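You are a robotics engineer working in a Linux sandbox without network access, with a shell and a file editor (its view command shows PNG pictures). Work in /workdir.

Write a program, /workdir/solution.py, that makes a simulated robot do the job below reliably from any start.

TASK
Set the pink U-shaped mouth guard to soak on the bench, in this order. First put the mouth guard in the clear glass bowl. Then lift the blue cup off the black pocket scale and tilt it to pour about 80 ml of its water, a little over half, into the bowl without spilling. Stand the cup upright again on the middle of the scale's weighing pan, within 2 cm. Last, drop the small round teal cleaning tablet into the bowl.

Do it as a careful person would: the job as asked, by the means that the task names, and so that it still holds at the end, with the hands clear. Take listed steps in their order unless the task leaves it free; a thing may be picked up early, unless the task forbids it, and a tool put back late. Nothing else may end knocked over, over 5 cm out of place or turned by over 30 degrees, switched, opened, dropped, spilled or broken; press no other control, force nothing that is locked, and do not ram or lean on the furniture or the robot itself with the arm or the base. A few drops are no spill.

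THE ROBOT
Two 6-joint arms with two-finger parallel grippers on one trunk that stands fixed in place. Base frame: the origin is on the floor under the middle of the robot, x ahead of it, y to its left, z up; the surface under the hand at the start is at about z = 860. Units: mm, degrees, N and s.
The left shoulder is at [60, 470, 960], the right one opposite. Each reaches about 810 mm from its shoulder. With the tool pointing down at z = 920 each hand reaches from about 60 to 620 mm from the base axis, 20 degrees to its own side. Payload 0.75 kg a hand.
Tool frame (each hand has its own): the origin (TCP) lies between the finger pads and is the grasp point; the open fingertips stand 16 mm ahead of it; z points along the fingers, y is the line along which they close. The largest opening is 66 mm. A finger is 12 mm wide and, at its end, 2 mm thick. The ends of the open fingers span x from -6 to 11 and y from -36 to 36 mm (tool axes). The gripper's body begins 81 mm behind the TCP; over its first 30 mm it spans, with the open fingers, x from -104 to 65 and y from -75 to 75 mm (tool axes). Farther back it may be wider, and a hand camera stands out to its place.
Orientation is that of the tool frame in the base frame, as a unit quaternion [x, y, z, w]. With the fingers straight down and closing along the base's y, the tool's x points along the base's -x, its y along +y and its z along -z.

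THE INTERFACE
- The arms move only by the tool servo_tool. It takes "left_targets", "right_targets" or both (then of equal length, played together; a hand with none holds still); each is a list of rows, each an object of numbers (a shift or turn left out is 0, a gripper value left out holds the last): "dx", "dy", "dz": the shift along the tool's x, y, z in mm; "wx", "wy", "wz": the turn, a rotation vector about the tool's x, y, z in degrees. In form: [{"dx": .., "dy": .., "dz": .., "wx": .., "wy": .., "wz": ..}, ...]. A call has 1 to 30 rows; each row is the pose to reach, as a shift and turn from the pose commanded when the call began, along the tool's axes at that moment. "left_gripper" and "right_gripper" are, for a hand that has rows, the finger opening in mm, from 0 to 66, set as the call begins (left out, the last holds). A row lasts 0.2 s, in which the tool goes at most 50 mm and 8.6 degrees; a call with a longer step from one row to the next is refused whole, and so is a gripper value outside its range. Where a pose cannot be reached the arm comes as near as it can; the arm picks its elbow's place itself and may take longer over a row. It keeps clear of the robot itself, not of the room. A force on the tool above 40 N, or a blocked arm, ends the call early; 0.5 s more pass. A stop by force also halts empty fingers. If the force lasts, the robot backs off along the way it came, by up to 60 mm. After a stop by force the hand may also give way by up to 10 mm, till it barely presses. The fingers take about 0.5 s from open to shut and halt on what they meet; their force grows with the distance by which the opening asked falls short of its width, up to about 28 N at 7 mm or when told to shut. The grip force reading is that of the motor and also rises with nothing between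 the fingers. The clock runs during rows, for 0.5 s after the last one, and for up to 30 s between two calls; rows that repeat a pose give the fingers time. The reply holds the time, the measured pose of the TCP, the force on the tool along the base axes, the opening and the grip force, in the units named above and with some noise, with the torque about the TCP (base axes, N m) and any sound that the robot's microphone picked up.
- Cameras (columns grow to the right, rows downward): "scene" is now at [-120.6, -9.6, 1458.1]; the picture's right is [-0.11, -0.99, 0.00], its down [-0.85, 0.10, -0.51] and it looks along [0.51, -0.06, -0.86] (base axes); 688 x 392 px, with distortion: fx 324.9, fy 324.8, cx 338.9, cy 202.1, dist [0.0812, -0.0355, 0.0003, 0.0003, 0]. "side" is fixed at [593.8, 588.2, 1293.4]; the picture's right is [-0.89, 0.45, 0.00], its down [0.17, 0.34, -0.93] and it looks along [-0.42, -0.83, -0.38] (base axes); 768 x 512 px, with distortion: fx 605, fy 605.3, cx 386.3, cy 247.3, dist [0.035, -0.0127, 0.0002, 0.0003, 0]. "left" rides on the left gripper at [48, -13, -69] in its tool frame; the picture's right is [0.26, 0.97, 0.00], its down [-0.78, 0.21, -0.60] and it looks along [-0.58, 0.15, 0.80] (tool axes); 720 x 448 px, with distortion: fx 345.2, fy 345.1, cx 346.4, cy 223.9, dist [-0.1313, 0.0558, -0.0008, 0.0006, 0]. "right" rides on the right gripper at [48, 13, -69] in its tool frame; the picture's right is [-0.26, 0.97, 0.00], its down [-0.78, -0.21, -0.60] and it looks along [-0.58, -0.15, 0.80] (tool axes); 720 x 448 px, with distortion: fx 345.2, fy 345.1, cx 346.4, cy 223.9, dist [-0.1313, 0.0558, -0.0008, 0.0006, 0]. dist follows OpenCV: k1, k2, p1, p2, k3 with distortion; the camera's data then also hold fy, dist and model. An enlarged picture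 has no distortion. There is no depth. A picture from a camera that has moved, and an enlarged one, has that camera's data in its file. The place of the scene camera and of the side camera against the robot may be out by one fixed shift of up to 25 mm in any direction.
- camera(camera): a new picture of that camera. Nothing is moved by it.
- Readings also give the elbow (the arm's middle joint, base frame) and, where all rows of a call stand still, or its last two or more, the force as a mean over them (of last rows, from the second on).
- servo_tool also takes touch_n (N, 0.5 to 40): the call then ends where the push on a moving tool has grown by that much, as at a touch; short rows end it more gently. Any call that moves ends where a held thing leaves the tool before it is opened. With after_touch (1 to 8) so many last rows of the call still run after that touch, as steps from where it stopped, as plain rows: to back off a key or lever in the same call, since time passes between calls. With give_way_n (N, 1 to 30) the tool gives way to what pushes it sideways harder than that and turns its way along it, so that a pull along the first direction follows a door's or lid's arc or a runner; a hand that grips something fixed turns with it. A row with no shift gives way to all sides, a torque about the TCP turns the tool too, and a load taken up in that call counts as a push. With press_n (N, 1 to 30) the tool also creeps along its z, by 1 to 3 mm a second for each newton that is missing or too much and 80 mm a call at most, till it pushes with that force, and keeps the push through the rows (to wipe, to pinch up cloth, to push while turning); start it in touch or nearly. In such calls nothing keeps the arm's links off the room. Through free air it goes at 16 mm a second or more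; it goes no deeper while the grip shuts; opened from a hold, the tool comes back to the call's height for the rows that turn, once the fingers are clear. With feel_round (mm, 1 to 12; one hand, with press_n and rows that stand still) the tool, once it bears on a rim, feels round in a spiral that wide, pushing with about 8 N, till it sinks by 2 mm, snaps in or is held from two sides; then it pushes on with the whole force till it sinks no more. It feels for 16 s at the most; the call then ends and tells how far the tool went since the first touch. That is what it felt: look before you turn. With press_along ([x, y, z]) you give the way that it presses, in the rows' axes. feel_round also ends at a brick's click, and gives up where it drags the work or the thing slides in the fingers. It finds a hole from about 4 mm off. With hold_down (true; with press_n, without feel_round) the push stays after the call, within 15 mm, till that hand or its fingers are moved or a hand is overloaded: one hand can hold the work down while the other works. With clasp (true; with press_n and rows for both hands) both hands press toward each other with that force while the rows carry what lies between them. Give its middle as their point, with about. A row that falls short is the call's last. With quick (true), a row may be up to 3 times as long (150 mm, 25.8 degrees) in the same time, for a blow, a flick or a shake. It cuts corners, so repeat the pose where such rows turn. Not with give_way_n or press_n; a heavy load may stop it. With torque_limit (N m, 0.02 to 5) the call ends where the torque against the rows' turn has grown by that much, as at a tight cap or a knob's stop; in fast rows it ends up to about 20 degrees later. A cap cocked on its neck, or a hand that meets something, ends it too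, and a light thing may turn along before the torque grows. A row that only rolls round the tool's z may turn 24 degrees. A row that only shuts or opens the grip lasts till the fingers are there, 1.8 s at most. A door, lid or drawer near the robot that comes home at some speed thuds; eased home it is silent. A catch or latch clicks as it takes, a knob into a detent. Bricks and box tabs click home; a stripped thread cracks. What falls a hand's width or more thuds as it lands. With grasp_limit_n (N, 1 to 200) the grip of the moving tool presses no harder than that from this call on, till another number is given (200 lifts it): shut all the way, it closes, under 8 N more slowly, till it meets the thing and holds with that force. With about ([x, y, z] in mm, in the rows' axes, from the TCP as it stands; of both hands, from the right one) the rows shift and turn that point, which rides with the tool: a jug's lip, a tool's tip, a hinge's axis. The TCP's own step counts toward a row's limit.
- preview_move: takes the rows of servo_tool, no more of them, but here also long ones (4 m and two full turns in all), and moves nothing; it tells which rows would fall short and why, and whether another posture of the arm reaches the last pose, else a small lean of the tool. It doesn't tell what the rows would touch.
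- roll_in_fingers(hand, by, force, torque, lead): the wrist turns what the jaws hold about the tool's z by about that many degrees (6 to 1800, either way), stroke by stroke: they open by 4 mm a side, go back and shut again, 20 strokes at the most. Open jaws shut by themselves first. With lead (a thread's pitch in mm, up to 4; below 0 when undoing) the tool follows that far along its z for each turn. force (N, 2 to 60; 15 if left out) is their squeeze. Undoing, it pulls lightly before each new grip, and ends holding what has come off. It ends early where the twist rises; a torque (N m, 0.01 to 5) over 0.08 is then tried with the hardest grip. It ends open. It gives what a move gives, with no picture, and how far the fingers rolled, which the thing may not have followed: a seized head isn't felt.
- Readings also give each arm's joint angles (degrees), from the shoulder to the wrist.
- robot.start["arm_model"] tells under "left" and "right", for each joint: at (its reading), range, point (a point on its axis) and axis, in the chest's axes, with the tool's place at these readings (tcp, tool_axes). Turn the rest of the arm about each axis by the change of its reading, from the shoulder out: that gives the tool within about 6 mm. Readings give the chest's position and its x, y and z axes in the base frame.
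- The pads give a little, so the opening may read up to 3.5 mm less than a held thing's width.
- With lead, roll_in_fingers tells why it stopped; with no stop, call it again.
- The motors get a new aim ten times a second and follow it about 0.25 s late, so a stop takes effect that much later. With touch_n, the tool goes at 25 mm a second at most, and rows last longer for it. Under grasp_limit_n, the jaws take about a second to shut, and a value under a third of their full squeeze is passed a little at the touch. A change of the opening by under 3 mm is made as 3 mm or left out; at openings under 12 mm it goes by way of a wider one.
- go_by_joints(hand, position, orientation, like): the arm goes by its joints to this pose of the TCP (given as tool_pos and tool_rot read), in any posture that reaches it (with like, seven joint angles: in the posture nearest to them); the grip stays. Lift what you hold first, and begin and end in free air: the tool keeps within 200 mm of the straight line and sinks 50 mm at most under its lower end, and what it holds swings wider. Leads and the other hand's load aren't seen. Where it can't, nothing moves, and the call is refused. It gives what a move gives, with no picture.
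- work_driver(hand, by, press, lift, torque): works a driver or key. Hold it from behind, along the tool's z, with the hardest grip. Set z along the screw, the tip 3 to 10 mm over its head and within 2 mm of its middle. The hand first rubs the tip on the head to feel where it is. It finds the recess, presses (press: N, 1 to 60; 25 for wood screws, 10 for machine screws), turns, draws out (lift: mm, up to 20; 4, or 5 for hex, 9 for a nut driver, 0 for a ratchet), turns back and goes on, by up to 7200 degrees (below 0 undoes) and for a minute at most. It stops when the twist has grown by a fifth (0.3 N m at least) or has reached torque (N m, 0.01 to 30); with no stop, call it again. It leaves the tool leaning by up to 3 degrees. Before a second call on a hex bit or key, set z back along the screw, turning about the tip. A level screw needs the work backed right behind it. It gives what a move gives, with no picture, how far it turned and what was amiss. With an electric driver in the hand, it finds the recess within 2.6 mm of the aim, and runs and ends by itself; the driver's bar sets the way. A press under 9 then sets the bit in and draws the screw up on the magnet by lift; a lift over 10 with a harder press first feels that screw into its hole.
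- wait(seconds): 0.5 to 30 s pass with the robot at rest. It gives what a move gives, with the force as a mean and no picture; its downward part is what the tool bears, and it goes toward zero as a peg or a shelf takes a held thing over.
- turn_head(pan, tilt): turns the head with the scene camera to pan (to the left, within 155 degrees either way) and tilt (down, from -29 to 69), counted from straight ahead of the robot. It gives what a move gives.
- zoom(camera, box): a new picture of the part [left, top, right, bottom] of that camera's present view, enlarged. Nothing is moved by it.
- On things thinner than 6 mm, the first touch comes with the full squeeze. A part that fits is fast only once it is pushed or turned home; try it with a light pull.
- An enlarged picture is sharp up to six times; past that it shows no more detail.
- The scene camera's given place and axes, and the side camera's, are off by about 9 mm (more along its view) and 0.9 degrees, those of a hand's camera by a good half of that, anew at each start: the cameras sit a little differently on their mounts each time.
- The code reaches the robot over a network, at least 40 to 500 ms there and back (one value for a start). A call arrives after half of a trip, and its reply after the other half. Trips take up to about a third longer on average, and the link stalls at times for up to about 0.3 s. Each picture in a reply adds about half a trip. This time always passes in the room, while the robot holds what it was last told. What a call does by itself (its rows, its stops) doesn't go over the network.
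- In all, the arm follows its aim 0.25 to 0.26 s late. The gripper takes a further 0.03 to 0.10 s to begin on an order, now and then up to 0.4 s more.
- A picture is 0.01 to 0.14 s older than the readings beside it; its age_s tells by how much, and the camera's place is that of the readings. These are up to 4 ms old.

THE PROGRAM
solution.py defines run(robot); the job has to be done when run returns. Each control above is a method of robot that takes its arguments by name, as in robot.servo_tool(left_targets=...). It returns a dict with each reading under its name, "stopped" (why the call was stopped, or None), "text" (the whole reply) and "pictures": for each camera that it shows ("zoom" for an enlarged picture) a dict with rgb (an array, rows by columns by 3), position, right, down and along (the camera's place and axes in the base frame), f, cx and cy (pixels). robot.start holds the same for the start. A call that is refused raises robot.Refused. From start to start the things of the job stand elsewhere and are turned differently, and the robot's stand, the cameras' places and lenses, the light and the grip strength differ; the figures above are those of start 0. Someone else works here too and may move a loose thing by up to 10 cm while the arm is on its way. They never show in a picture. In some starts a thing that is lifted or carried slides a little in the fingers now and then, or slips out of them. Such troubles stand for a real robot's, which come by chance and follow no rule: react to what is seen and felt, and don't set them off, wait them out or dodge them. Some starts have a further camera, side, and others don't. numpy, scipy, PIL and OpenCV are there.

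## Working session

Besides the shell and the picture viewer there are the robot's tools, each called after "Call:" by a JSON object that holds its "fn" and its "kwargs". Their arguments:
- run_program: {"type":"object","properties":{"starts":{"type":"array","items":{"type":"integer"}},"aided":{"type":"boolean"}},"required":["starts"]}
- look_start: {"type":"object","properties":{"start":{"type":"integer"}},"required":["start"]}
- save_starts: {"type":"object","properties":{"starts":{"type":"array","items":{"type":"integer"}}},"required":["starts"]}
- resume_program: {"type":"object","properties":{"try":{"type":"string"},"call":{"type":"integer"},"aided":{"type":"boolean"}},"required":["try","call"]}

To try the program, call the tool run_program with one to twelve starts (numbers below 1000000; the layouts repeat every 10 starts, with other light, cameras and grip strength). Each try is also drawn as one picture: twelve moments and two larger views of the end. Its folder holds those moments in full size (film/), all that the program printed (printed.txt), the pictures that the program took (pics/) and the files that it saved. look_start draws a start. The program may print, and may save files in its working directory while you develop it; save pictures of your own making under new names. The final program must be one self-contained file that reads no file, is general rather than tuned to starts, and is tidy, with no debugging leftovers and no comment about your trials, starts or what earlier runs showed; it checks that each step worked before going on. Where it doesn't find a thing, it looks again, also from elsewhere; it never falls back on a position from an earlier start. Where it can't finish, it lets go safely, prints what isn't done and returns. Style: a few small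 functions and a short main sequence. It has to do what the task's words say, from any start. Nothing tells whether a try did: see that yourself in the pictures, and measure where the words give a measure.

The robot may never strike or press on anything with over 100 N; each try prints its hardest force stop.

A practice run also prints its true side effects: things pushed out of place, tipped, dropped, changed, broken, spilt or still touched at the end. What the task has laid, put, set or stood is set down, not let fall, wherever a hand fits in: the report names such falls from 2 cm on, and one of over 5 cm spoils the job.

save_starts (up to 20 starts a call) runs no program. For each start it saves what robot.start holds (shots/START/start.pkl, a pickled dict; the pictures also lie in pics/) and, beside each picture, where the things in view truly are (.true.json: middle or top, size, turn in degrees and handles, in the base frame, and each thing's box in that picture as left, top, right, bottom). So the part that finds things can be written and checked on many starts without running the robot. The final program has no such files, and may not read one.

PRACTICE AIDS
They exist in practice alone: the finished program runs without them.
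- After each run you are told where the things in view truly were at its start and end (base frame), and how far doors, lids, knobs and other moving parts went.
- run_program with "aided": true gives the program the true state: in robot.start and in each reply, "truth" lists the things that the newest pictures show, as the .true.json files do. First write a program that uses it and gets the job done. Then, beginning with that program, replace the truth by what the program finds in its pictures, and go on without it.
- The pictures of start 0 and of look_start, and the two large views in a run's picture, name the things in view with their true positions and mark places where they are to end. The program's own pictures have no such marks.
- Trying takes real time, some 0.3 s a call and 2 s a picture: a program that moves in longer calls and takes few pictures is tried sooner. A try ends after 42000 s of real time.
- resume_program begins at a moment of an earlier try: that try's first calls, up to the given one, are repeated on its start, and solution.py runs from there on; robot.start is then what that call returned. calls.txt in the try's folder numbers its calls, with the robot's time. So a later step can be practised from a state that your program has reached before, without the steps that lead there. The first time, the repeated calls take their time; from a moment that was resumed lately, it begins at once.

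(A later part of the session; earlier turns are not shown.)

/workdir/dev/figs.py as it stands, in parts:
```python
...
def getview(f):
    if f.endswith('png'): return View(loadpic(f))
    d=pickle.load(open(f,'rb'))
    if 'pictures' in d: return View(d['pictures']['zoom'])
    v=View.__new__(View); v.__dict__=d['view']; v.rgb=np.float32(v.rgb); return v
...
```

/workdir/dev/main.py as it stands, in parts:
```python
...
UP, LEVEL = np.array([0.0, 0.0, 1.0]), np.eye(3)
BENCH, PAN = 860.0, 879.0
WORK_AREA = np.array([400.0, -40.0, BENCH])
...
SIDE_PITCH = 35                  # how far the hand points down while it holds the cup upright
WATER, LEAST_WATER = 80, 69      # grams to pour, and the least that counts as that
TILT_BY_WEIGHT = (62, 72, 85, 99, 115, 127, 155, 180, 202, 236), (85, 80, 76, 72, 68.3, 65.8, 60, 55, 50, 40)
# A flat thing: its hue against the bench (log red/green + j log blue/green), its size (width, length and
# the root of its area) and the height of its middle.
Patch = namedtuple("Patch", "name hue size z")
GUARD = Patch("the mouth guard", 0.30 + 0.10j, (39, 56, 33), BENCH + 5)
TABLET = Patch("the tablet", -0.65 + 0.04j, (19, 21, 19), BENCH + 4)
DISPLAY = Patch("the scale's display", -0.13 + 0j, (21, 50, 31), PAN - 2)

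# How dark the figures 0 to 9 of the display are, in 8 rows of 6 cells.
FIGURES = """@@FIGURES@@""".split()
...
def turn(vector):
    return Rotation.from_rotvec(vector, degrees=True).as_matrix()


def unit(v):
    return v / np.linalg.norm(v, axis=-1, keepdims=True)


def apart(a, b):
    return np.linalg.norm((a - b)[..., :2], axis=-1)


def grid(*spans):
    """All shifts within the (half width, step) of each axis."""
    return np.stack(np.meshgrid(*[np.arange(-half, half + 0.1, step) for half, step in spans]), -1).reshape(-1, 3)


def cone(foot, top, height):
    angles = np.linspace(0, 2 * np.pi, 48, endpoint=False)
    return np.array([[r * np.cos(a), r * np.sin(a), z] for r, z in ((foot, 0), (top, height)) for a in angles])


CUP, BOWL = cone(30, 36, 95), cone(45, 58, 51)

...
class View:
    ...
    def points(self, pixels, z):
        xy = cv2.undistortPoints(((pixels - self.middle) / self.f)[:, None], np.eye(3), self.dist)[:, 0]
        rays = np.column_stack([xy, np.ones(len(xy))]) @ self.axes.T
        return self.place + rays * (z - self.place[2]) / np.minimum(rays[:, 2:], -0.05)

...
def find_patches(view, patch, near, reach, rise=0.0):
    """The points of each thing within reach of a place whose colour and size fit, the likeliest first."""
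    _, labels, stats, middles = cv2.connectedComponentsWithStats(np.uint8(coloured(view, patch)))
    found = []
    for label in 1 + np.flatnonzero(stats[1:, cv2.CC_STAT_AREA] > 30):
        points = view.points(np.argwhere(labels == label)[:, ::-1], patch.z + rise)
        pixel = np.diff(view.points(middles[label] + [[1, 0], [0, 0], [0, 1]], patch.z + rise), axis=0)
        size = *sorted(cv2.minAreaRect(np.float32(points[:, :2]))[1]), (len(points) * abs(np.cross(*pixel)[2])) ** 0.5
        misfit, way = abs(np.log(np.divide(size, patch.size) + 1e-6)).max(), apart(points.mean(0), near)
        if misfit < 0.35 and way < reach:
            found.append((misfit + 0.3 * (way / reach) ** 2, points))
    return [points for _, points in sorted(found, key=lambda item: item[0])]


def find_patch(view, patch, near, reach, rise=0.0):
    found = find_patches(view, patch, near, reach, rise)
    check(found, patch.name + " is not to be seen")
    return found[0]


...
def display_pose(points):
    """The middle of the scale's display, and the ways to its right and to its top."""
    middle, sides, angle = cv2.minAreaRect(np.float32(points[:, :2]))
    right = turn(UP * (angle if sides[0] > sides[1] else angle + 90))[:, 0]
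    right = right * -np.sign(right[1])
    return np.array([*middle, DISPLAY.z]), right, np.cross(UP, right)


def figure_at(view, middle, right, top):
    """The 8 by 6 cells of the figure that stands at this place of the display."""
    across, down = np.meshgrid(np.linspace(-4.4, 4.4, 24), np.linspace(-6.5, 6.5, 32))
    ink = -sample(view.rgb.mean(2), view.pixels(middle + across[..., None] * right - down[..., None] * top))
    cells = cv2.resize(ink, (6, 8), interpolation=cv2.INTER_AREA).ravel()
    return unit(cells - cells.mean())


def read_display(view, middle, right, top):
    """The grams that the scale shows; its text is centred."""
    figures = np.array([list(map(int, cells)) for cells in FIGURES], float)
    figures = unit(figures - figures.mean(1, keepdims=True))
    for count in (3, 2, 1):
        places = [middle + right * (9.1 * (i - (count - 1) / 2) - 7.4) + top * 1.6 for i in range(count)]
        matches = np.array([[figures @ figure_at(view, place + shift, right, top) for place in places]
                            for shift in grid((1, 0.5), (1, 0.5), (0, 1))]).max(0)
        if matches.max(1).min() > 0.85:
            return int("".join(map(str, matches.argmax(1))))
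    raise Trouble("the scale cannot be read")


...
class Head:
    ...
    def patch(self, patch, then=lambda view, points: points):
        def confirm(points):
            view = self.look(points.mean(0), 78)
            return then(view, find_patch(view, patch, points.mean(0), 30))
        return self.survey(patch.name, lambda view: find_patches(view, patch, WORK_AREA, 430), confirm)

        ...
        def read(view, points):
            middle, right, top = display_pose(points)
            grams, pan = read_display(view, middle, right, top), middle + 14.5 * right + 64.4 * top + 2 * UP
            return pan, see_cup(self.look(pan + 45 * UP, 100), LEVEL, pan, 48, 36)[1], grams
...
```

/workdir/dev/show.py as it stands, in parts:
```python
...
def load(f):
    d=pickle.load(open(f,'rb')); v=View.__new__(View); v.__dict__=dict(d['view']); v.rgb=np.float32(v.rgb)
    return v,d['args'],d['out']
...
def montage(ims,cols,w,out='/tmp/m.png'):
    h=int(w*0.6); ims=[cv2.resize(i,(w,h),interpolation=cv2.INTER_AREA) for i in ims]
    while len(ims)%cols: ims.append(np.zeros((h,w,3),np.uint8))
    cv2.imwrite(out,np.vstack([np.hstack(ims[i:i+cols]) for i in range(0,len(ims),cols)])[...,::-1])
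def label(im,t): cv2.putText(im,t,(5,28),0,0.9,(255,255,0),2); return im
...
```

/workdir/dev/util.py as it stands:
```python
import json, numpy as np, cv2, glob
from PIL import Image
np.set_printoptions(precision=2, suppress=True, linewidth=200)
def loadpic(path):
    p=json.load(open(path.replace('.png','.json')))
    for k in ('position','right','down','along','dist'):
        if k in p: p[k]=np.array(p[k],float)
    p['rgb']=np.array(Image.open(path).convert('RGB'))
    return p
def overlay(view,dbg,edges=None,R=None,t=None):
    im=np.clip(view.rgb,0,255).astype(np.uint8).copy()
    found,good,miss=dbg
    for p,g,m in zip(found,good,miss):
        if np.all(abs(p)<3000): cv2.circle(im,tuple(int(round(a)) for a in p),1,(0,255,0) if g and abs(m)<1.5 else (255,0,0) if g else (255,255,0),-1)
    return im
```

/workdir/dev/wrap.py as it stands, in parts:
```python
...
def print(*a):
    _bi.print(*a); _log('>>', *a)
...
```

```bash
cd /workdir; cat dev/wrap.py; cat dev/figs.py; cat dev/show.py; cat dev/disp.py; cat runs/019_start3/calls.txt | sed -n 60,85p | cut -c1-200
```

```text
# ===== development wrapper
import pickle as _pk, sys as _sys, builtins as _bi, traceback as _tb
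np.set_printoptions(precision=1, suppress=True, linewidth=220)
_S = dict(log=None, n=0, T={}, time=0)
def _log(*a):
    if _S['log']: _bi.print(*a, file=_S['log'], flush=True)
def print(*a):
    _bi.print(*a); _log('>>', *a)
def _who(d=2):
    f = _sys._getframe(d); out = []
    while f and len(out) < 2:
        if f.f_code.co_name not in ('play', 'move', 'shift', 'steer', 'grip', '_play', 'run', '_call', '<lambda>', 'look', 'w', 'find', 'survey', 'carry', 'confirm'): out.append(f.f_code.co_name)
        f = f.f_back
    return out[0]
_NAMES = {'mouth guard': 'g', 'cleaning tablet': 't', 'rinse cup': 'c', 'glass blending bowl': 'b', 'pocket scale pan': 'p'}
class _Spy:
    def __init__(s, r): s.r = r; s.start = r.start; s.Refused = r.Refused
    def __getattr__(s, k):
        def _call(**kw):
            r = getattr(s.r, k)(**kw); _S['n'] += 1; _S['last'] = r; _S['time'] = r.get('time', _S['time'])
            if r.get('stopped'): _log('   STOPPED', r['stopped'][:110])
            for l in r['text'].split('\n'):
                if 'out of reach' in l or 'sound' in l or 'hear' in l or 'left the' in l: _log('   TEXT', l[:150])
            for x in r.get('truth') or []:
                n = _NAMES.get(x['name'])
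                if n:
                    c = np.array(x.get('centre', x.get('top')), float)
                    if n not in _S['T'] or np.linalg.norm(c - _S['T'][n]) > 2.5: _log('      true', n, c, 'tilt', x.get('tilt', ''), '#%d' % _S['n'])
                    if n not in _S['T'] or np.linalg.norm(c - _S['T'][n]) > 2.5: _S['T'][n] = c
            return r
        return _call
_play0 = Arm.play
def _play(s, poses, grip=None, **o):
    try: _play0(s, poses, grip, **o)
    finally: _log('#%d' % _S['n'], s.side[0], _who(), 'pos', s.pos, 'att', s.goal[3:], 'lag', s.goal[:3] - s.pos, 'w', s.width, 'F', np.array(_S['last'][s.side + '_force']).round())
Arm.play = _play
_grip0 = Arm.grip
def _grip(s, *a):
    _grip0(s, *a); _log('#%d' % _S['n'], s.side[0], 'grip', a, 'pos', s.pos, 'w', s.width, 'sq', s.squeeze)
Arm.grip = _grip
_sees0 = Head.sees_in
def _sees(s, b, p):
    r = _sees0(s, b, p); _log('  #%d sees_in' % _S['n'], p.name, r); return r
Head.sees_in = _sees
_fit0 = fit
def fit(*a):
    R, t, q = _fit0(*a); _log('  #%d fit' % _S['n'], _who(), t, 'axis', R[:, 2] * 57.3, 'q %.2f' % q); return R, t, q
def _rec(name):
    f = globals()[name]
    def w(view, *a):
        item = dict(view=dict(view.__dict__, rgb=np.uint8(view.rgb)), args=[tuple(x) if isinstance(x, Patch) else x for x in a], out=None)
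        try:
            item['out'] = f(view, *a)
            if name == 'find_patches': _log('  #%d patch' % _S['n'], a[0].name[4:10], *[x for o in item['out'] for x in (o.mean(0)[:2], np.sort(cv2.minAreaRect(np.float32(o[:, :2]))[1]))])
            if name == 'read_display': _log('  grams', item['out'])
            return item['out']
        finally:
            if _S['log']: _pk.dump(item, open('v%03d_%s.pkl' % (_S['n'], name), 'wb'))
    globals()[name] = w
for _n in ('find_patches', 'see_cup', 'see_bowl', 'read_display'): _rec(_n)
_run0 = run
def run(robot):
    _S['log'] = open('log.txt', 'w')
    try: _run0(_Spy(robot))
    except Exception: _log(_tb.format_exc()); raise
# build digit templates from labelled display pictures
import sys,pickle,glob; sys.path.insert(0,'/workdir/dev')
from util import loadpic
src=open('/workdir/dev/main.py').read().replace('@@FIGURES@@','0'); exec(src)
def getview(f):
    if f.endswith('png'): return View(loadpic(f))
    d=pickle.load(open(f,'rb'))
    if 'pictures' in d: return View(d['pictures']['zoom'])
    v=View.__new__(View); v.__dict__=d['view']; v.rgb=np.float32(v.rgb); return v
if __name__=='__main__':
    L=[l.split() for l in open('/workdir/dev/labels.txt')]; acc={}; ims=[]
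    for f,txt in L:
        v=getview('/workdir/runs/'+f)
        for _ in range(2):
            P=find_patch(v,DISPLAY,WORK_AREA,600); sides=np.sort(cv2.minAreaRect(np.float32(P[:,:2]))[1])
            if 'read_display' not in f: v.place[2]=DISPLAY.z+(v.place[2]-DISPLAY.z)*(49.8/sides[1]) if _==0 else v.place[2]
        m,r,t=display_pose(P); n=len(txt)
        a,d=np.meshgrid(np.linspace(-26,26,209),np.linspace(-11,11,89)); im=np.uint8(np.nan_to_num(sample(v.rgb,v.pixels(m+a[...,None]*r-d[...,None]*t))))
        for i,ch in enumerate(txt):
            x=9.1*(i-(n-1)/2)-7.4; acc.setdefault(int(ch),[]).append(figure_at(v,m+r*x+t*1.6,r,t))
            cv2.rectangle(im,(int(104+4*(x-4.4)),int(44-4*8.1)),(int(104+4*(x+4.4)),int(44+4*4.9)),(255,0,0),1)
        ims.append(im); print(txt,sides.round(1),end=' ')
    out=[]
    for k in range(10):
        c=np.mean(acc[k],0) if k in acc else np.random.RandomState(k).rand(48)
        out.append(''.join(str(int(round(x))) for x in 9*(c-c.min())/np.ptp(c)))
    print({k:len(x) for k,x in sorted(acc.items())})
    open('/workdir/dev/figures.txt','w').write('\n'+'\n'.join('    '+' '.join(out[i:i+2]) for i in range(0,10,2))+'\n')
    ims=ims[-8:]; cv2.imwrite('/tmp/m.png',cv2.resize(np.hstack(ims),None,fx=1,fy=1)[...,::-1])
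# show.py cols width pkl... : recorded views with their fits
import sys,pickle; sys.path.insert(0,'/workdir/dev')
exec(open('/workdir/dev/main.py').read().replace('@@FIGURES@@',open('/workdir/dev/figures.txt').read()))
np.set_printoptions(precision=1,suppress=True,linewidth=200)
def load(f):
    d=pickle.load(open(f,'rb')); v=View.__new__(View); v.__dict__=dict(d['view']); v.rgb=np.float32(v.rgb)
    return v,d['args'],d['out']
def draw(v,f,out,im=None,col=(0,255,0)):
    im=np.uint8(v.rgb).copy() if im is None else im
    if out is None: return im
    P=None
    if 'see_cup' in f: P=CUP@out[0].T+out[1]
    if 'see_bowl' in f: P=BOWL+out
    if 'find_patches' in f: P=np.array(out[0])[::7] if out else None
    if P is not None:
        for p in v.pixels(P): cv2.circle(im,(int(p[0]),int(p[1])),2 if 'see' in f else 1,col,-1)
    return im
def montage(ims,cols,w,out='/tmp/m.png'):
    h=int(w*0.6); ims=[cv2.resize(i,(w,h),interpolation=cv2.INTER_AREA) for i in ims]
    while len(ims)%cols: ims.append(np.zeros((h,w,3),np.uint8))
    cv2.imwrite(out,np.vstack([np.hstack(ims[i:i+cols]) for i in range(0,len(ims),cols)])[...,::-1])
def label(im,t): cv2.putText(im,t,(5,28),0,0.9,(255,255,0),2); return im
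if __name__=='__main__':
    ims=[]
    for f in sys.argv[3:]:
        v,a,o=load(f); ims.append(label(draw(v,f,o),f.split('/')[-2][:3]+f.split('/')[-1][:4]))
    montage(ims,int(sys.argv[1]),int(sys.argv[2]))
# disp.py pkl... : strips of the displays with what was read
from show import *
ims=[]
for f in sys.argv[1:]:
    v,(m,r,t),o=load(f); a,d=np.meshgrid(np.linspace(-26,26,209),np.linspace(-11,11,89)); im=np.uint8(np.nan_to_num(sample(v.rgb,v.pixels(m+a[...,None]*r-d[...,None]*t))))
    try: now=read_display(v,m,r,t)
    except Trouble: now=None
    im=np.vstack([im,np.zeros((22,209,3),np.uint8)]); cv2.putText(im,'%s %s %s>%s'%(f.split('/')[-2].replace('start',''),f.split('/')[-1][1:4],o,now),(2,106),0,0.5,(255,255,0),1); ims.append(im)
while len(ims)%6: ims.append(ims[0]*0)
cv2.imwrite('/tmp/d.png',np.vstack([np.hstack(ims[i:i+6]) for i in range(0,len(ims),6)])[...,::-1])
60 68.1 s camera
61 69.6 s servo_tool
62 69.7 s camera
63 70.9 s servo_tool
64 71.0 s camera
65 72.5 s servo_tool
66 72.6 s camera
67 73.7 s servo_tool
68 73.8 s camera
69 75.2 s servo_tool
70 76.5 s servo_tool
71 77.6 s servo_tool
72 79.0 s wait
73 80.0 s wait
74 83.4 s servo_tool
75 84.5 s wait
76 84.5 s camera
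77 86.0 s servo_tool
78 86.0 s zoom
79 86.2 s camera
80 89.9 s servo_tool
81 92.6 s servo_tool
82 92.7 s camera
83 94.1 s servo_tool
84 98.1 s servo_tool
85 100.7 s servo_tool
```

Call:
{"fn": "resume_program", "kwargs": {"try": "019_start3", "call": 73}}

```text
start 3: the program ran to its end; ended at 98 s after 29 calls; force stops 0; side effects: rinse cup is still touched; gram scale is still touched; picture: runs/020_start3/film.png
truly, at the start (base frame, mm): mouth guard middle [353.0, -203.0, 865.0], turned 67.0 degrees; glass blending bowl middle [356.0, -58.0, 885.0], turned -16.0 degrees; rinse cup middle [373.0, 105.0, 927.0], turned -90.0 degrees; pocket scale pan top [373.0, 105.0, 879.0], turned -90.0 degrees; cleaning tablet middle [325.0, -291.0, 864.0], turned 6.0 degrees; tare button middle [309.0, 71.0, 879.0], slid to -0.0 (shut 0.0, open 3.0); pocket scale middle [353.0, 105.0, 869.0], turned -90.0 degrees; lipstick cap middle [543.0, 66.0, 910.0], turned -90.0 degrees; lipstick middle [543.0, 66.0, 893.0], turned -90.0 degrees; bronzer compact lid middle [543.0, -34.0, 872.0], turned to -0.0 degrees (shut 0.0, open 120.0); battery test button middle [531.0, -341.0, 883.0], slid to -0.0 (shut 0.0, open 3.0); bronzer compact middle [543.0, -34.0, 864.0], turned -90.0 degrees; battery tester middle [563.0, -319.0, 877.0], turned -90.0 degrees; battery contact spring middle [592.0, -293.0, 887.0], slid to -0.0 (shut 0.0, open 3.0); sunday morning lid middle [516.0, -435.0, 884.0], turned to -0.0 degrees (shut 0.0, open 110.0); bangle middle [532.0, 284.0, 867.0], turned -90.0 degrees
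truly, at the end (base frame, mm): mouth guard middle [351.0, -67.0, 870.0], turned 169.0 degrees; glass blending bowl middle [353.0, -61.0, 885.0], turned -17.0 degrees; rinse cup middle [371.0, 106.0, 928.0], turned -90.0 degrees; pocket scale pan top [371.0, 107.0, 879.0], turned -90.0 degrees; cleaning tablet middle [325.0, -291.0, 864.0], turned 6.0 degrees; pocket scale middle [351.0, 106.0, 869.0], turned -90.0 degrees; tare button middle [307.0, 72.0, 879.0], slid to -0.0 (shut 0.0, open 3.0); lipstick middle [543.0, 66.0, 893.0], turned -90.0 degrees; lipstick cap middle [543.0, 66.0, 910.0], turned -90.0 degrees; bronzer compact lid middle [543.0, -34.0, 872.0], turned to -0.0 degrees (shut 0.0, open 120.0); bronzer compact middle [543.0, -34.0, 864.0], turned -90.0 degrees; bangle middle [532.0, 284.0, 867.0], turned -90.0 degrees; comb middle [618.0, 126.0, 862.0], turned 0.0 degrees; jewelry dish middle [532.0, 306.0, 868.0], turned -90.0 degrees; top middle bench drawer middle [406.0, -95.0, 713.0], slid to 0.0 (shut 0.0, open 359.0); toothbrush middle [648.0, 5.0, 868.0], turned 0.0 degrees
truly, parts that move: tare button slides from 0 (shut) to 3 (open) mm: -0 at the start, -0 to -0 on the way, -0 at the end; bronzer compact lid turns from 0 (shut) to 120 (open) degrees: -0 at the start, -0 to -0 on the way, -0 at the end; battery test button slides from 0 (shut) to 3 (open) mm: -0 at the start, -0 to -0 on the way, -0 at the end; battery contact spring slides from 0 (shut) to 3 (open) mm: -0 at the start, -0 to -0 on the way, -0 at the end; sunday morning lid turns from 0 (shut) to 110 (open) degrees: -0 at the start, -0 to -0 on the way, -0 at the end; monday morning lid turns from 0 (shut) to 110 (open) degrees: -0 at the start, -0 to -0 on the way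, -0 at the end; tuesday morning lid turns from 0 (shut) to 110 (open) degrees: -0 at the start, -0 to -0 on the way, -0 at the end; wednesday morning lid turns from 0 (shut) to 110 (open) degrees: -0 at the start, -0 to -0 on the way, -0 at the end
```

```bash
cd /workdir/runs/020_start3; ls | head -30; python3 - <<'P'
import sys,pickle,glob; sys.path.insert(0,'/workdir/dev')
from show import *
ims=[label(pickle.load(open(f,'rb'))['pictures']['zoom']['rgb'].copy(),f[:3]) for f in sorted(glob.glob('z*.pkl'))]
montage(ims,5,260)
P
```

```text
calls.txt
film
film.png
pics
printed.txt
solution.py
z00.pkl
z01.pkl
z02.pkl
z03.pkl
z04.pkl
z05.pkl
z06.pkl
z07.pkl
z08.pkl
z09.pkl
z10.pkl
z11.pkl
z12.pkl
z13.pkl
```

View /tmp/m.png

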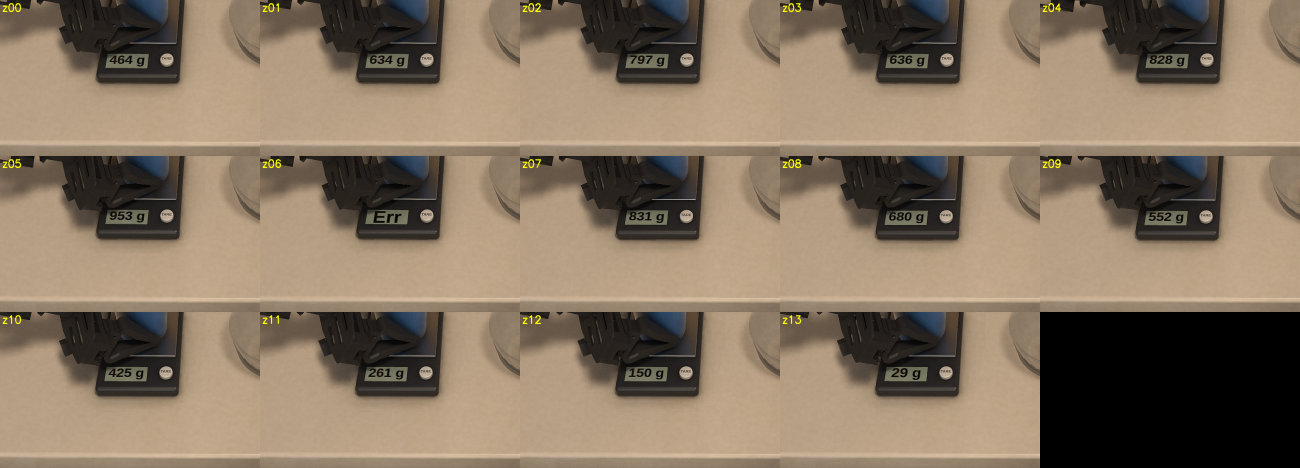

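```bash
cd /workdir; cat >> dev/labels.txt <<'E'
014_start2/v096_read_display.pkl 111
018_start0/v096_read_display.pkl 112
019_start1/v100_read_display.pkl 117
019_start3/v100_read_display.pkl 119
020_start3/z00.pkl 464
020_start3/z01.pkl 634
020_start3/z02.pkl 797
020_start3/z03.pkl 636
020_start3/z04.pkl 828
020_start3/z05.pkl 953
020_start3/z07.pkl 831
020_start3/z08.pkl 680
020_start3/z09.pkl 552
020_start3/z10.pkl 425
020_start3/z11.pkl 261
020_start3/z12.pkl 150
020_start3/z13.pkl 29
E
python3 - <<'P'
s=open('dev/figs.py').read()
s=s.replace("""        for i,ch in enumerate(txt):
            x=9.1*(i-(n-1)/2)-7.4; acc.setdefault(int(ch),[])""","""        for i,ch in enumerate(txt+'g'):
            x=9.1*(i-(n-1)/2)-7.4+5.1*(ch=='g'); acc.setdefault(10 if ch=='g' else int(ch),[])""")
s=s.replace("for k in range(10):","for k in range(11):").replace("for i in range(0,10,2)","for i in range(0,11,2)")
s=s.replace("ims=ims[-8:]; cv2.imwrite('/tmp/m.png',cv2.resize(np.hstack(ims),None,fx=1,fy=1)[...,::-1])","cv2.imwrite('/tmp/m.png',np.vstack([np.hstack(ims[i:i+6]) for i in range(0,24,6)])[...,::-1])")
open('dev/figs.py','w').write(s)
P
python3 dev/figs.py; cat dev/figures.txt
```

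```text
0 [21.4 49.8] 195 [21.3 49.8] 118 [21.1 49.8] 195 [21.5 49.8] 128 [21.1 49.8] 0 [21.7 49.8] 195 [21.2 49.8] 111 [21.6 51.6] 112 [21.8 51.7] 117 [21.6 51.6] 119 [21.4 51.3] 464 [20.7 49.8] 634 [20.6 49.8] 797 [20.8 49.8] 636 [20.7 49.8] 828 [21.3 49.8] 953 [20.7 49.8] 831 [20.6 49.8] 680 [20.6 49.8] 552 [21.1 49.8] 425 [20.8 49.8] 261 [21.2 49.8] 150 [21.2 49.8] 29 [21.1 49.8] {0: 4, 1: 18, 2: 7, 3: 4, 4: 4, 5: 8, 6: 6, 7: 3, 8: 6, 9: 7, 10: 24}

    136631385782671294771194771194581293287870013200 114411378811225810005810005810005810368974122222
    235531496793341294001682027720286000697774233331 135531396693231194016861003593461186298892012210
    333552225982138682184481672582566896000481000110 255542296552292211398882121186240086288882002200
    336641387693492111597982591185392185069881001200 466664455595111581003930007700029300049200011000
    235532496693492194168871384384581086287793012210 135531496692681195493396168686130194288870013200
    000000000000178575681295870085770185397695022185
```

View /tmp/m.png

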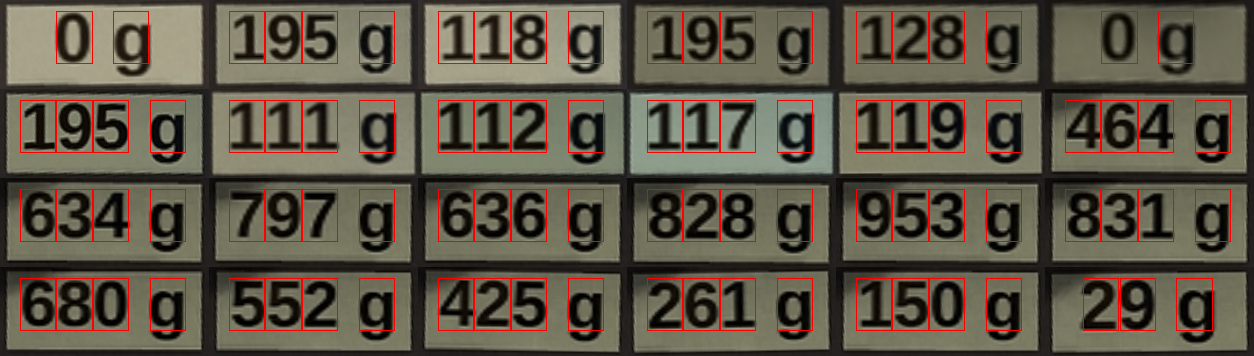

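```bash
cd /workdir/runs; ls -d 01*; grep -n -A14 "l grip" 018_start1/log.txt | cut -c1-170 | head -40
```

```text
010_start20
011_start2
012_start2
013_start1
013_start2
014_start1
014_start2
015_start1
016_start1
017_start1
018_start0
018_start1
018_start3
018_start4
018_start5
019_start1
019_start3
```

```bash
cd /workdir/runs; sed -n 1,200p 019_start1/log.txt | cut -c1-150 | awk 'NR>62' | head -75
```

```text
  grams 195
  #52 fit see_cup [498.9 230.8 878.9] axis [-0.7 -0.4 57.3] q 0.96
  #53 fit see_bowl [510.2  83.2 860. ] axis [-0.  -0.  57.3] q 0.59
  #54 fit see_bowl [509.4  82.7 860.2] axis [-0.  -0.1 57.3] q 0.53
#55 l __init__ pos [ 430.   309.9 1072.3] att [90.  0.] lag [ 2.8 -4.1  6.6] w 66.1 F [-14.   6.  -7.]
#56 l __init__ pos [ 425.9  311.2 1002.2] att [48.  0.] lag [ 0.3  2.1 11.7] w 66.1 F [14. -4.  1.]
  #57 fit see_cup [478.1 212.4 876.4] axis [ 1.   0.8 57.3] q 0.84
#58 l __init__ pos [415.2 285.  937.8] att [35. 12.] lag [0.3 0.7 0.4] w 66.1 F [2. 0. 5.]
#59 l __init__ pos [414.1 284.2 936.9] att [35.  0.] lag [1.4 1.5 1.3] w 66.1 F [ 2. -1.  4.]
  #60 fit see_cup [482.4 211.8 883.3] axis [ 0.4  1.2 57.3] q 0.89
#61 l __init__ pos [434.2 271.4 921. ] att [34.3 -1.3] lag [ 5.  -0.9  5.6] w 66.1 F [-11.   5.   4.]
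  #62 fit see_cup [482.5 212.6 883.5] axis [-0.   1.5 57.3] q 0.77
#63 l __init__ pos [447.1 256.  918.6] att [33.8 -1.1] lag [ 6.  -0.4  5.5] w 66.1 F [-10.   6.   4.]
  #64 fit see_cup [482.3 213.3 882.7] axis [ 0.   1.5 57.3] q 0.77
#65 l __init__ pos [456.8 247.1 912.9] att [33.8 -1.1] lag [ 5.2 -0.6  5.3] w 66.1 F [-11.   4.   3.]
  #66 fit see_cup [482.3 213.6 882.5] axis [-0.   1.6 57.3] q 0.60
#67 l __init__ pos [463.1 237.5 908.6] att [33.8 -1.1] lag [ 5.6 -0.4  5.2] w 66.1 F [-11.   6.   4.]
  #68 fit see_cup [482.3 214.1 882.6] axis [-0.1  1.6 57.3] q 0.50
#69 l __init__ pos [473.4 226.4 905.6] att [33.8 -1.1] lag [ 5.1 -0.4  4.2] w 66.1 F [-12.   7.   2.]
#70 l __init__ pos [481.8 214.1 901.9] att [33.8 -1.1] lag [5.6 0.1 4.8] w 66.1 F [-12.   6.   4.]
#72 l grip (0, 10) pos [482.9 213.5 902.3] w 59.1 sq 9.8
      true c [ 483.  217. 1043.] tilt 1 #74
#74 l lift pos [ 484.6  213.7 1015.3] att [33.8 -1.1] lag [ 2.8  0.5 26.4] w 59.1 F [  0.  -2. -11.]
  #76 fit see_cup [483.8 214.7 995.6] axis [ 1.2  1.5 57.3] q 0.37
      true c [ 479.  218. 1035.] tilt 2 #77
#77 l hover pos [ 481.4  214.9 1007.3] att [35.  0.] lag [1.4 1.1 6.5] w 59.1 F [ 7. -2.  3.]
  #78 fit see_bowl [509.5  82.8 860.2] axis [-0.  -0.1 57.3] q 0.56
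  #79 fit see_cup [481.3 215.9 987.5] axis [-0.7  1.  57.3] q 0.38
      true c [ 426.   -1. 1043.] tilt 2 #80
#80 l pour pos [ 428.2   -4.8 1013.3] att [35.  0.] lag [ 0.8 -3.4  7. ] w 58.8 F [-13.  13.  -4.]
      true c [438.   3. 992.] tilt 40 #81
#81 l pour pos [428.   -8.6 969.1] att [ 35.  -49.9] lag [1.  0.4 1.2] w 58.8 F [ 3. -1.  4.]
  #82 fit see_cup [414.9 -14.2 952.8] axis [31.5 20.2 43.4] q 0.38
      true c [438.   4. 968.] tilt 40 #83
#83 l pour pos [427.9  -7.8 945.8] att [ 35.  -49.9] lag [2.1 2.3 0.8] w 58.8 F [ 2. -1.  4.]
      true g [487.  62. 876.] tilt 6 #84
#84 l pour pos [427.8  -6.7 943.8] att [ 35.  -49.9] lag [2.2 1.2 2.8] w 58.4 F [-6.  4.  2.]
      true g [492.  64. 876.] tilt 9 #85
      true c [425.   1. 990.] tilt 2 #85
#85 l stand pos [426.8  -5.1 961.6] att [35.  0.] lag [ 3.2 -0.4 31. ] w 58.1 F [ -2.  -0. -10.]
      true c [ 426.    1. 1016.] tilt 2 #86
#86 l stand pos [428.4  -5.8 986.7] att [35.  0.] lag [ 1.6  0.3 30.9] w 58.1 F [ -1.  -0. -11.]
      true c [ 474.  218. 1025.] tilt 2 #87
#87 l stand pos [479.2 210.2 998.8] att [35.  0.] lag [ 0.1  2.7 18.8] w 58.1 F [15. -8. -2.]
  #88 fit see_cup [475.6 214.7 977.1] axis [ 1.2  1.1 57.3] q 0.34
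      true c [475. 216. 959.] tilt 3 #89
#89 l stand pos [481.9 207.9 935.2] att [35.4 -1.3] lag [0.6 0.6 1.2] w 58.1 F [3. 2. 4.]
      true c [475. 216. 940.] tilt 2 #90
#90 l stand pos [482.5 207.6 916.1] att [35.4 -1.3] lag [0.5 1.6 1.6] w 58.1 F [ 2. -2.  5.]
      true c [475. 216. 931.] tilt 2 #91
#91 l stand pos [482.  207.6 907.1] att [35.4 -1.3] lag [1.  2.5 1.9] w 58.1 F [ 2. -2.  4.]
      true c [475. 217. 928.] tilt 2 #92
#92 l stand pos [482.7 208.5 904.3] att [35.4 -1.3] lag [0.8 2.6 0. ] w 58.1 F [ 2. -2.  7.]
#94 l grip (66,) pos [482.7 208.5 904.2] w 66.1 sq 0.0
#95 l stand pos [449.9 247.6 906.2] att [35.4 -1.3] lag [ 2.4  2.6 14.1] w 66.1 F [12. -6. -7.]
#96 l clear pos [415.6 289.5 928.4] att [35.4 -1.3] lag [ 1.2  2.7 11.9] w 66.1 F [12. -6. -6.]
#97 l clear pos [ 393.8  310.9 1044.1] att [35.4 -1.3] lag [ 1.3  0.5 15.9] w 66.1 F [ 0. -2. -9.]
#98 l park pos [ 298.   469.6 1142.3] att [90.  0.] lag [2.  0.3 7.7] w 66.1 F [-10.  -0. -12.]
  #99 patch scale' [432.5 248.3] [24.2 53.8]
  #100 patch scale' [432.2 247.7] [21.6 51.6]
  grams 1
  #101 fit see_cup [496.2 228.8 879.9] axis [-1.4 -0.8 57.3] q 1.00
>> The scale shows 194 g less, with the cup 1 mm off the middle.
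  #102 fit see_bowl [510.1  83.3 860. ] axis [ 0.   0.  57.3] q 0.50
  #103 fit see_bowl [516.8  82.5 860. ] axis [ 0.   0.  57.3] q 0.25
  #105 sees_in the tablet False
  #106 patch tablet [ 514.3 -251.2] [17.8 23.1]
  #107 patch tablet [ 513.9 -251.5] [19.7 25.3]
#108 r pinch pos [ 513.2 -254.3 1017.5] att [90.  0.] lag [ 0.7  2.8 -3.5] w 40.2 F [-21. -11.  -9.]
  #109 patch tablet [ 493.3 -271.9] [16.  18.7]
#110 r pinch pos [ 493.6 -267.2  938.6] att [90.  0.] lag [ 0.4 -1.9 10.8] w 40.2 F [20. 11.  1.]
  #111 patch tablet [ 492.5 -266.8] [19.2 19.9]
#112 r pinch pos [ 493.7 -267.4  927.4] att [90.  0.] lag [-0.9 -1.3  4.3] w 40.2 F [15.  7.  2.]
  #113 patch tablet [ 492.6 -265.8] [19.1 20.2]
#114 r pinch pos [ 493.4 -267.2  910.9] att [90.  0.] lag [-1.7  0.1 -7.7] w 40.2 F [4. 1. 6.]
```

```bash
cd /workdir/runs; for r in 016_start1 017_start1; do echo $r; grep -n -A12 "l grip" $r/log.txt | cut -c1-150 | head -16; done; ls 017_start1/*see_cup* | tail -8
```

```text
016_start1
017_start1grep: 016_start1/log.txt: No such file or directory
grep: 017_start1/log.txt: No such file or directory
ls: cannot access '017_start1/*see_cup*': No such file or directory
```

```bash
cd /workdir/runs; for r in 013_start1 014_start1 015_start1; do echo $r; grep -A10 "l grip" $r/log.txt | cut -c1-150 | head -14; done; ls 014_start1/*see_cup* | tail -8
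```

```text
013_start1
014_start1
015_start1
014_start1/v064_see_cup.pkl
014_start1/v066_see_cup.pkl
014_start1/v073_see_cup.pkl
014_start1/v077_see_cup.pkl
014_start1/v081_see_cup.pkl
014_start1/v085_see_cup.pkl
014_start1/v089_see_cup.pkl
014_start1/v093_see_cup.pklgrep: 015_start1/log.txt: No such file or directory
```

```bash
cd /workdir/runs; sed -n '/^#66/,$p' 014_start1/log.txt | cut -c1-150 | head -24; python3 ../dev/show.py 4 380 014_start1/v066_see_cup.pkl 014_start1/v073_see_cup.pkl 014_start1/v077_see_cup.pkl 014_start1/v081_see_cup.pkl 019_start1/v068_see_cup.pkl 019_start1/v076_see_cup.pkl 019_start1/v082_see_cup.pkl 019_start1/v088_see_cup.pkl
```

```text
(no output)
```

View /tmp/m.png

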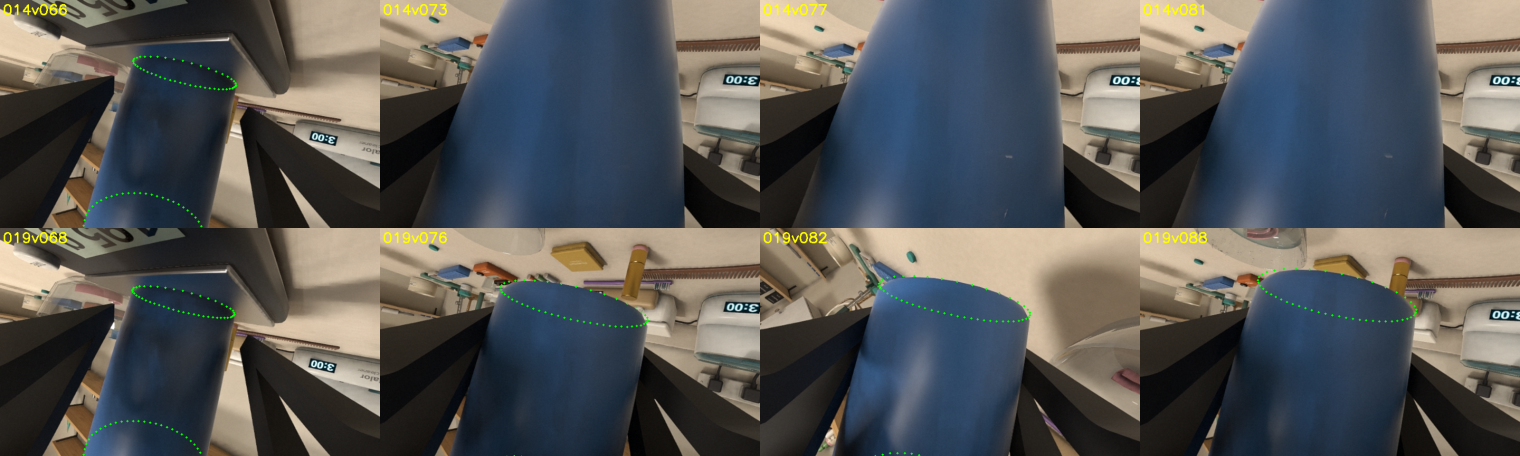

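```bash
cd /workdir; cp dev/main.py dev/main_v19.py; python3 - <<'P'
s=open('dev/main.py').read()
def rep(a,b,n=1):
    global s
    assert s.count(a)==n,(a,s.count(a)); s=s.replace(a,b)
rep("WATER, LEAST_WATER = 80, 69      # grams to pour, and the least that counts as that",
    "WATER, LEAST_WATER = 80, 66      # grams to pour, and the least that counts as that\nLIGHTEST_CUP = 40")
rep('''# the root of its area) and the height of its middle.
Patch = namedtuple("Patch", "name hue size z")
GUARD = Patch("the mouth guard", 0.30 + 0.10j, (39, 56, 33), BENCH + 5)
TABLET = Patch("the tablet", -0.65 + 0.04j, (19, 21, 19), BENCH + 4)
DISPLAY = Patch("the scale's display", -0.13 + 0j, (21, 50, 31), PAN - 2)

# How dark the figures 0 to 9 of the display are, in 8 rows of 6 cells.''',
'''# the root of its area), how far the log of each of these may be off, and the height of its middle.
Patch = namedtuple("Patch", "name hue size leeway z")
GUARD = Patch("the mouth guard", 0.30 + 0.10j, (39, 56, 33), (0.35, 0.35, 0.35), BENCH + 5)
TABLET = Patch("the tablet", -0.65 + 0.04j, (19, 21, 19), (0.95, 0.4, 0.5), BENCH + 4)
DISPLAY = Patch("the scale's display", -0.13 + 0j, (21, 50, 31), (0.35, 0.35, 0.35), PAN - 2)

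# How dark the display's figures 0 to 9 and its "g" are, in 8 rows of 6 cells.''')
rep('''def cone(foot, top, height):
    angles = np.linspace(0, 2 * np.pi, 48, endpoint=False)
    return np.array([[r * np.cos(a), r * np.sin(a), z] for r, z in ((foot, 0), (top, height)) for a in angles])


CUP, BOWL = cone(30, 36, 95), cone(45, 58, 51)''','''def rings(*radii_and_heights):
    angles = np.linspace(0, 2 * np.pi, 48, endpoint=False)
    return np.array([[r * np.cos(a), r * np.sin(a), z] for r, z in radii_and_heights for a in angles])


CUP, BOWL = rings((30, 0), (36, 95)), rings((39.5, 4), (48.5, 14), (58, 51))''')
rep('''        misfit, way = abs(np.log(np.divide(size, patch.size) + 1e-6)).max(), apart(points.mean(0), near)
        if misfit < 0.35 and way < reach:
            found.append((misfit + 0.3 * (way / reach) ** 2, points))''',
'''        misfit, way = max(abs(np.log(np.divide(size, patch.size) + 1e-6)) / patch.leeway), apart(points.mean(0), near)
        if misfit < 1 and way < reach:
            found.append((misfit + (way / reach) ** 2, points))''')
rep('''    """The middle of the scale's display, and the ways to its right and to its top."""
    middle, sides, angle = cv2.minAreaRect(np.float32(points[:, :2]))
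    right = turn(UP * (angle if sides[0] > sides[1] else angle + 90))[:, 0]
    right = right * -np.sign(right[1])''','''    """The middle of the scale's display, and the ways to its right and to its top, scaled to its seen length."""
    middle, sides, angle = cv2.minAreaRect(np.float32(points[:, :2]))
    right = turn(UP * (angle if sides[0] > sides[1] else angle + 90))[:, 0]
    right = right * -np.sign(right[1]) * max(sides) / DISPLAY.size[1]''')
rep('''        places = [middle + right * (9.1 * (i - (count - 1) / 2) - 7.4) + top * 1.6 for i in range(count)]
        matches = np.array([[figures @ figure_at(view, place + shift, right, top) for place in places]
                            for shift in grid((1, 0.5), (1, 0.5), (0, 1))]).max(0)
        if matches.max(1).min() > 0.85:
            return int("".join(map(str, matches.argmax(1))))''',
'''        places = middle + np.outer(9.1 * np.r_[:count, count + 0.56] - 4.55 * count - 2.85, right) + 1.6 * top
        matches = np.array([[figures @ figure_at(view, place + shift, right, top) for place in places]
                            for shift in grid((1, 0.5), (1, 0.5), (0, 1))]).max(0)
        if matches[-1, 10] > 0.8 and matches[:-1, :10].max(1).min() > 0.8:
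            return int("".join(map(str, matches[:-1, :10].argmax(1))))''')
open('dev/main.py','w').write(s)
s=open('dev/figs.py').read()
rep('''        for _ in range(2):
            P=find_patch(v,DISPLAY,WORK_AREA,600); sides=np.sort(cv2.minAreaRect(np.float32(P[:,:2]))[1])
            if 'read_display' not in f: v.place[2]=DISPLAY.z+(v.place[2]-DISPLAY.z)*(49.8/sides[1]) if _==0 else v.place[2]
''','''        P=find_patch(v,DISPLAY,WORK_AREA,600); sides=np.sort(cv2.minAreaRect(np.float32(P[:,:2]))[1])
''')
open('dev/figs.py','w').write(s)
P
python3 dev/figs.py >/dev/null; cat > /tmp/t2.py <<'P'
import sys; sys.path.insert(0,'/workdir/dev')
from show import *
import glob
from figs import getview
L=dict(l.split() for l in open('/workdir/dev/labels.txt'))
fs=list(L)+[f[len('/workdir/runs/'):] for f in sorted(glob.glob('/workdir/runs/*/v*read_display.pkl'))]
F=np.array([list(map(int,c)) for c in FIGURES],float); F=unit(F-F.mean(1,keepdims=True))
for f in dict.fromkeys(fs):
    v=getview('/workdir/runs/'+f); m,r,t=display_pose(find_patch(v,DISPLAY,WORK_AREA,600))
    g=read_display(v,m,r,t); count=len(str(g))
    places = m + np.outer(9.1 * np.r_[:count, count + 0.56] - 4.55 * count - 2.85, r) + 1.6 * t
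    M=np.array([[F @ figure_at(v, p + sh, r, t) for p in places] for sh in grid((1, 0.5), (1, 0.5), (0, 1))]).max(0)
    S=np.sort(M,1)
    print(L.get(f,'?'),g,'%.2f/%.2f'%(S[:,-1].min(),(S[:,-1]-S[:,-2]).min()),end=' | ')
P
python3 /tmp/t2.py
```

```text
0 0 0.92/0.20 | 195 195 0.99/0.14 | 118 118 0.98/0.15 | 195 195 0.95/0.13 | 128 128 0.97/0.13 | 0 0 0.95/0.19 | 195 195 0.99/0.12 | 111 111 0.99/0.34 | 112 112 0.98/0.30 | 117 117 0.98/0.32 | 119 119 0.98/0.21 | 464 464 0.98/0.13 | 634 634 0.98/0.13 | 797 797 0.98/0.19 | 636 636 0.98/0.12 | 828 828 0.96/0.12 | 953 953 0.93/0.13 | 831 831 0.97/0.13 | 680 680 0.96/0.13 | 552 552 0.97/0.13 | 425 425 0.95/0.13 | 261 261 0.96/0.13 | 150 150 0.96/0.13 | 29 29 0.89/0.16 | ? 195 0.98/0.15 | ? 195 0.98/0.14 | ? 195 0.99/0.12 | ? 195 0.99/0.13 | ? 195 0.99/0.14 | ? 195 0.99/0.13 | ? 195 0.99/0.13 | ? 195 0.99/0.14 | ? 195 0.99/0.15 | ? 195 0.99/0.13 | ? 195 0.99/0.14 | ? 195 0.99/0.13 | ? 195 0.98/0.11 | Traceback (most recent call last):
  File "/tmp/t2.py", line 10, in <module>
    g=read_display(v,m,r,t); count=len(str(g))
  File "<string>", line 253, in read_display
show.Trouble: the scale cannot be read
```

```bash
cd /workdir; sed -i 's/^    g=read_display(v,m,r,t); count=len(str(g))/    try: g=read_display(v,m,r,t); count=len(str(g))\n    except Trouble: print("FAIL",f); continue/' /tmp/t2.py; python3 /tmp/t2.py 2>&1 | grep -o "FAIL.*\|? [0-9]* [0-9./]*" | tail -22 | tr '\n' ';'
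```

```text
? 195 0.98/0.15;? 195 0.98/0.14;? 195 0.99/0.12;? 195 0.99/0.13;? 195 0.99/0.14;? 195 0.99/0.13;? 195 0.99/0.13;? 195 0.99/0.14;? 195 0.99/0.15;? 195 0.99/0.13;? 195 0.99/0.14;? 195 0.99/0.13;? 195 0.98/0.11;FAIL 018_start4/v006_read_display.pkl;? 195 0.99/0.12;? 195 0.98/0.14;? 195 0.98/0.13;? 195 0.99/0.12;? 195 0.98/0.13;? 195 0.98/0.12;
```

```bash
cd /workdir; cat > /tmp/t3.py <<'P'
import sys; sys.path.insert(0,'/workdir/dev')
from show import *
import glob,os
for f in sorted(glob.glob('/workdir/runs/*/v*read_display.pkl')):
    v,a,o=load(f); n=int(os.path.basename(f)[1:4]); g=f.replace('v%03d_read_display'%n,'v%03d_see_cup'%(n+1))
    if o!=195 or not os.path.exists(g): continue
    c=load(g)[2]
    if c is None: continue
    m,r,t=display_pose(find_patch(v,DISPLAY,WORK_AREA,600)); w=load(g)[0]
    # bring the cup onto the pan's height by moving the camera
    rise=PAN-c[1][2]; v.place=v.place+rise*UP
    m,r,t=display_pose(find_patch(v,DISPLAY,WORK_AREA,600))
    d=c[1]-m; print(f.split('/')[-2][4:],'%.1f %.1f L%.1f rise %.0f'%(d@r/(r@r),d@t/(t@t),50*np.linalg.norm(r),rise),end=' | ')
P
python3 /tmp/t3.py
```

```text
start1 12.2 65.8 L51.6 rise -2 | start2 13.2 65.9 L51.6 rise -6 | start2 12.8 66.3 L51.6 rise -0 | start1 12.5 65.7 L51.6 rise -2 | start1 12.6 65.2 L51.6 rise 0 | start2 13.0 66.2 L51.5 rise -6 | start2 13.1 66.3 L51.4 rise -0 | start0 12.6 66.2 L51.6 rise -6 | start0 12.4 66.0 L51.6 rise -1 | start1 12.4 65.6 L51.6 rise -2 | start3 12.6 65.6 L51.5 rise -13 | start4 11.6 65.0 L51.8 rise 12 | start5 13.0 66.0 L51.3 rise -0 | start1 12.1 65.8 L51.6 rise -2 | start1 12.7 65.2 L51.6 rise 0 | start3 13.4 65.8 L51.3 rise -13 | start3 13.8 64.9 L51.4 rise 1 | 
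```

```bash
cd /workdir/runs; tail -n +60 014_start1/log.txt | cut -c1-200 | grep -v "^$" | head -40
```

```text
  #44 fit see_bowl [508.   69.6 860.1] axis [-0.  -0.  57.3] q 0.51
  #46 patch mouth  [527.   72.5] [43.8 56.6]
  #47 patch mouth  [525.6  72.2] [46.5 59.7]
  #48 patch scale' [432.2 248.4] [24.2 53.8]
  #49 patch scale' [431.6 247.4] [21.5 51.6]
  grams 195
  #50 fit see_cup [498.4 230.7 878.9] axis [-0.8 -0.5 57.3] q 0.96
  #51 fit see_bowl [508.9  70.  860. ] axis [ 0.  -0.  57.3] q 0.57
  #52 fit see_bowl [508.   69.7 860.1] axis [-0.  -0.  57.3] q 0.54
#53 l __init__ pos [ 428.9  309.5 1073.8] att [90.  0.] lag [ 3.4 -3.8  5.1] w 66.1 F [-15.   6.  -8.]
#54 l __init__ pos [ 425.2  311.2 1003.1] att [48.  0.] lag [ 0.5  2.  10.8] w 66.1 F [13. -4.  1.]
  #55 fit see_cup [477.2 212.8 876.4] axis [ 1.3  0.5 57.3] q 0.85
#56 l __init__ pos [413.9 285.3 937.8] att [35. 12.] lag [ 1.   0.8 -0.6] w 66.1 F [ 2. -0.  6.]
#57 l __init__ pos [412.5 284.  937. ] att [35.  0.] lag [2.4 2.1 0.2] w 66.1 F [-1. -2.  4.]
  #58 fit see_cup [482.6 211.5 883.7] axis [ 0.3  1.5 57.3] q 0.88
#59 l __init__ pos [434.  271.5 920.4] att [34.  -1.4] lag [ 6.3 -0.5  5.5] w 66.1 F [-11.   4.   4.]
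  #60 fit see_cup [482.6 212.8 883.2] axis [-0.   1.5 57.3] q 0.77
#61 l __init__ pos [447.8 255.4 919.7] att [33.9 -1.1] lag [6.8 0.7 4. ] w 66.1 F [-11.   7.   4.]
  #62 fit see_cup [482.1 213.4 882.9] axis [-0.   1.6 57.3] q 0.77
#63 l __init__ pos [456.6 247.9 912.2] att [33.9 -1.1] lag [ 6.  -0.2  4.7] w 66.1 F [-11.   5.   3.]
  #64 fit see_cup [482.3 213.5 882.7] axis [-0.   1.7 57.3] q 0.59
#65 l __init__ pos [463.2 237.  909.6] att [33.9 -1.1] lag [6.3 0.4 3.8] w 66.1 F [-12.   5.   2.]
  #66 fit see_cup [482.1 214.4 882.8] axis [-0.   1.5 57.3] q 0.50
#67 l __init__ pos [472.9 226.8 904.6] att [33.9 -1.1] lag [6.1 0.3 4. ] w 66.1 F [-10.   6.   4.]
#68 l __init__ pos [482.7 214.6 902.9] att [33.9 -1.1] lag [5.5 0.5 3.9] w 66.1 F [-12.   7.   4.]
#69 l __init__ pos [483.2 214.  902.8] att [33.9 -1.1] lag [5.  1.1 4. ] w 59.1 F [-6.  3.  4.]
      true c [ 475.  225. 1002.] tilt 13 #71
#71 l lift pos [ 484.9  214.4 1015.7] att [33.9 -1.1] lag [ 3.3  0.7 26.1] w 60.9 F [ -1.  -2. -11.]
  #73 fit see_cup [473.5 226.7 988.9] axis [-1.7  0.4 57.3] q 0.16
>> Trouble in pouring the water: the cup is not to be seen.
      true c [ 476.  227. 1004.] tilt 12 #74
#74 l stand pos [ 485.8  215.6 1017.4] att [35.  0.] lag [ 2.4 -0.5 24.4] w 60.9 F [ -1.  -0. -12.]
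#75 l stand pos [ 485.8  215.6 1017.6] att [35.  0.] lag [ 2.4 -0.5 24.2] w 60.9 F [ -0.  -1. -11.]
      true c [470. 224. 993.] tilt 13 #76
#76 l stand pos [ 479.3  212.3 1006.9] att [35.  0.] lag [-0.3  0.7 11. ] w 60.9 F [10. -3.  0.]
  #77 fit see_cup [468.7 225.8 980.1] axis [-2.8 -1.5 57.2] q 0.17
>> Trouble in pouring the water: the cup is not to be seen.
#78 l stand pos [ 479.2  212.1 1006.9] att [35.  0.] lag [-0.2  0.9 11. ] w 60.9 F [11. -2.  1.]
#79 l stand pos [ 479.2  212.1 1006.9] att [35.  0.] lag [-0.2  0.9 11. ] w 60.9 F [10. -2.  1.]
#80 l stand pos [ 479.2  212.1 1006.9] att [35.  0.] lag [-0.2  0.9 11. ] w 60.9 F [10. -2.  0.]
```

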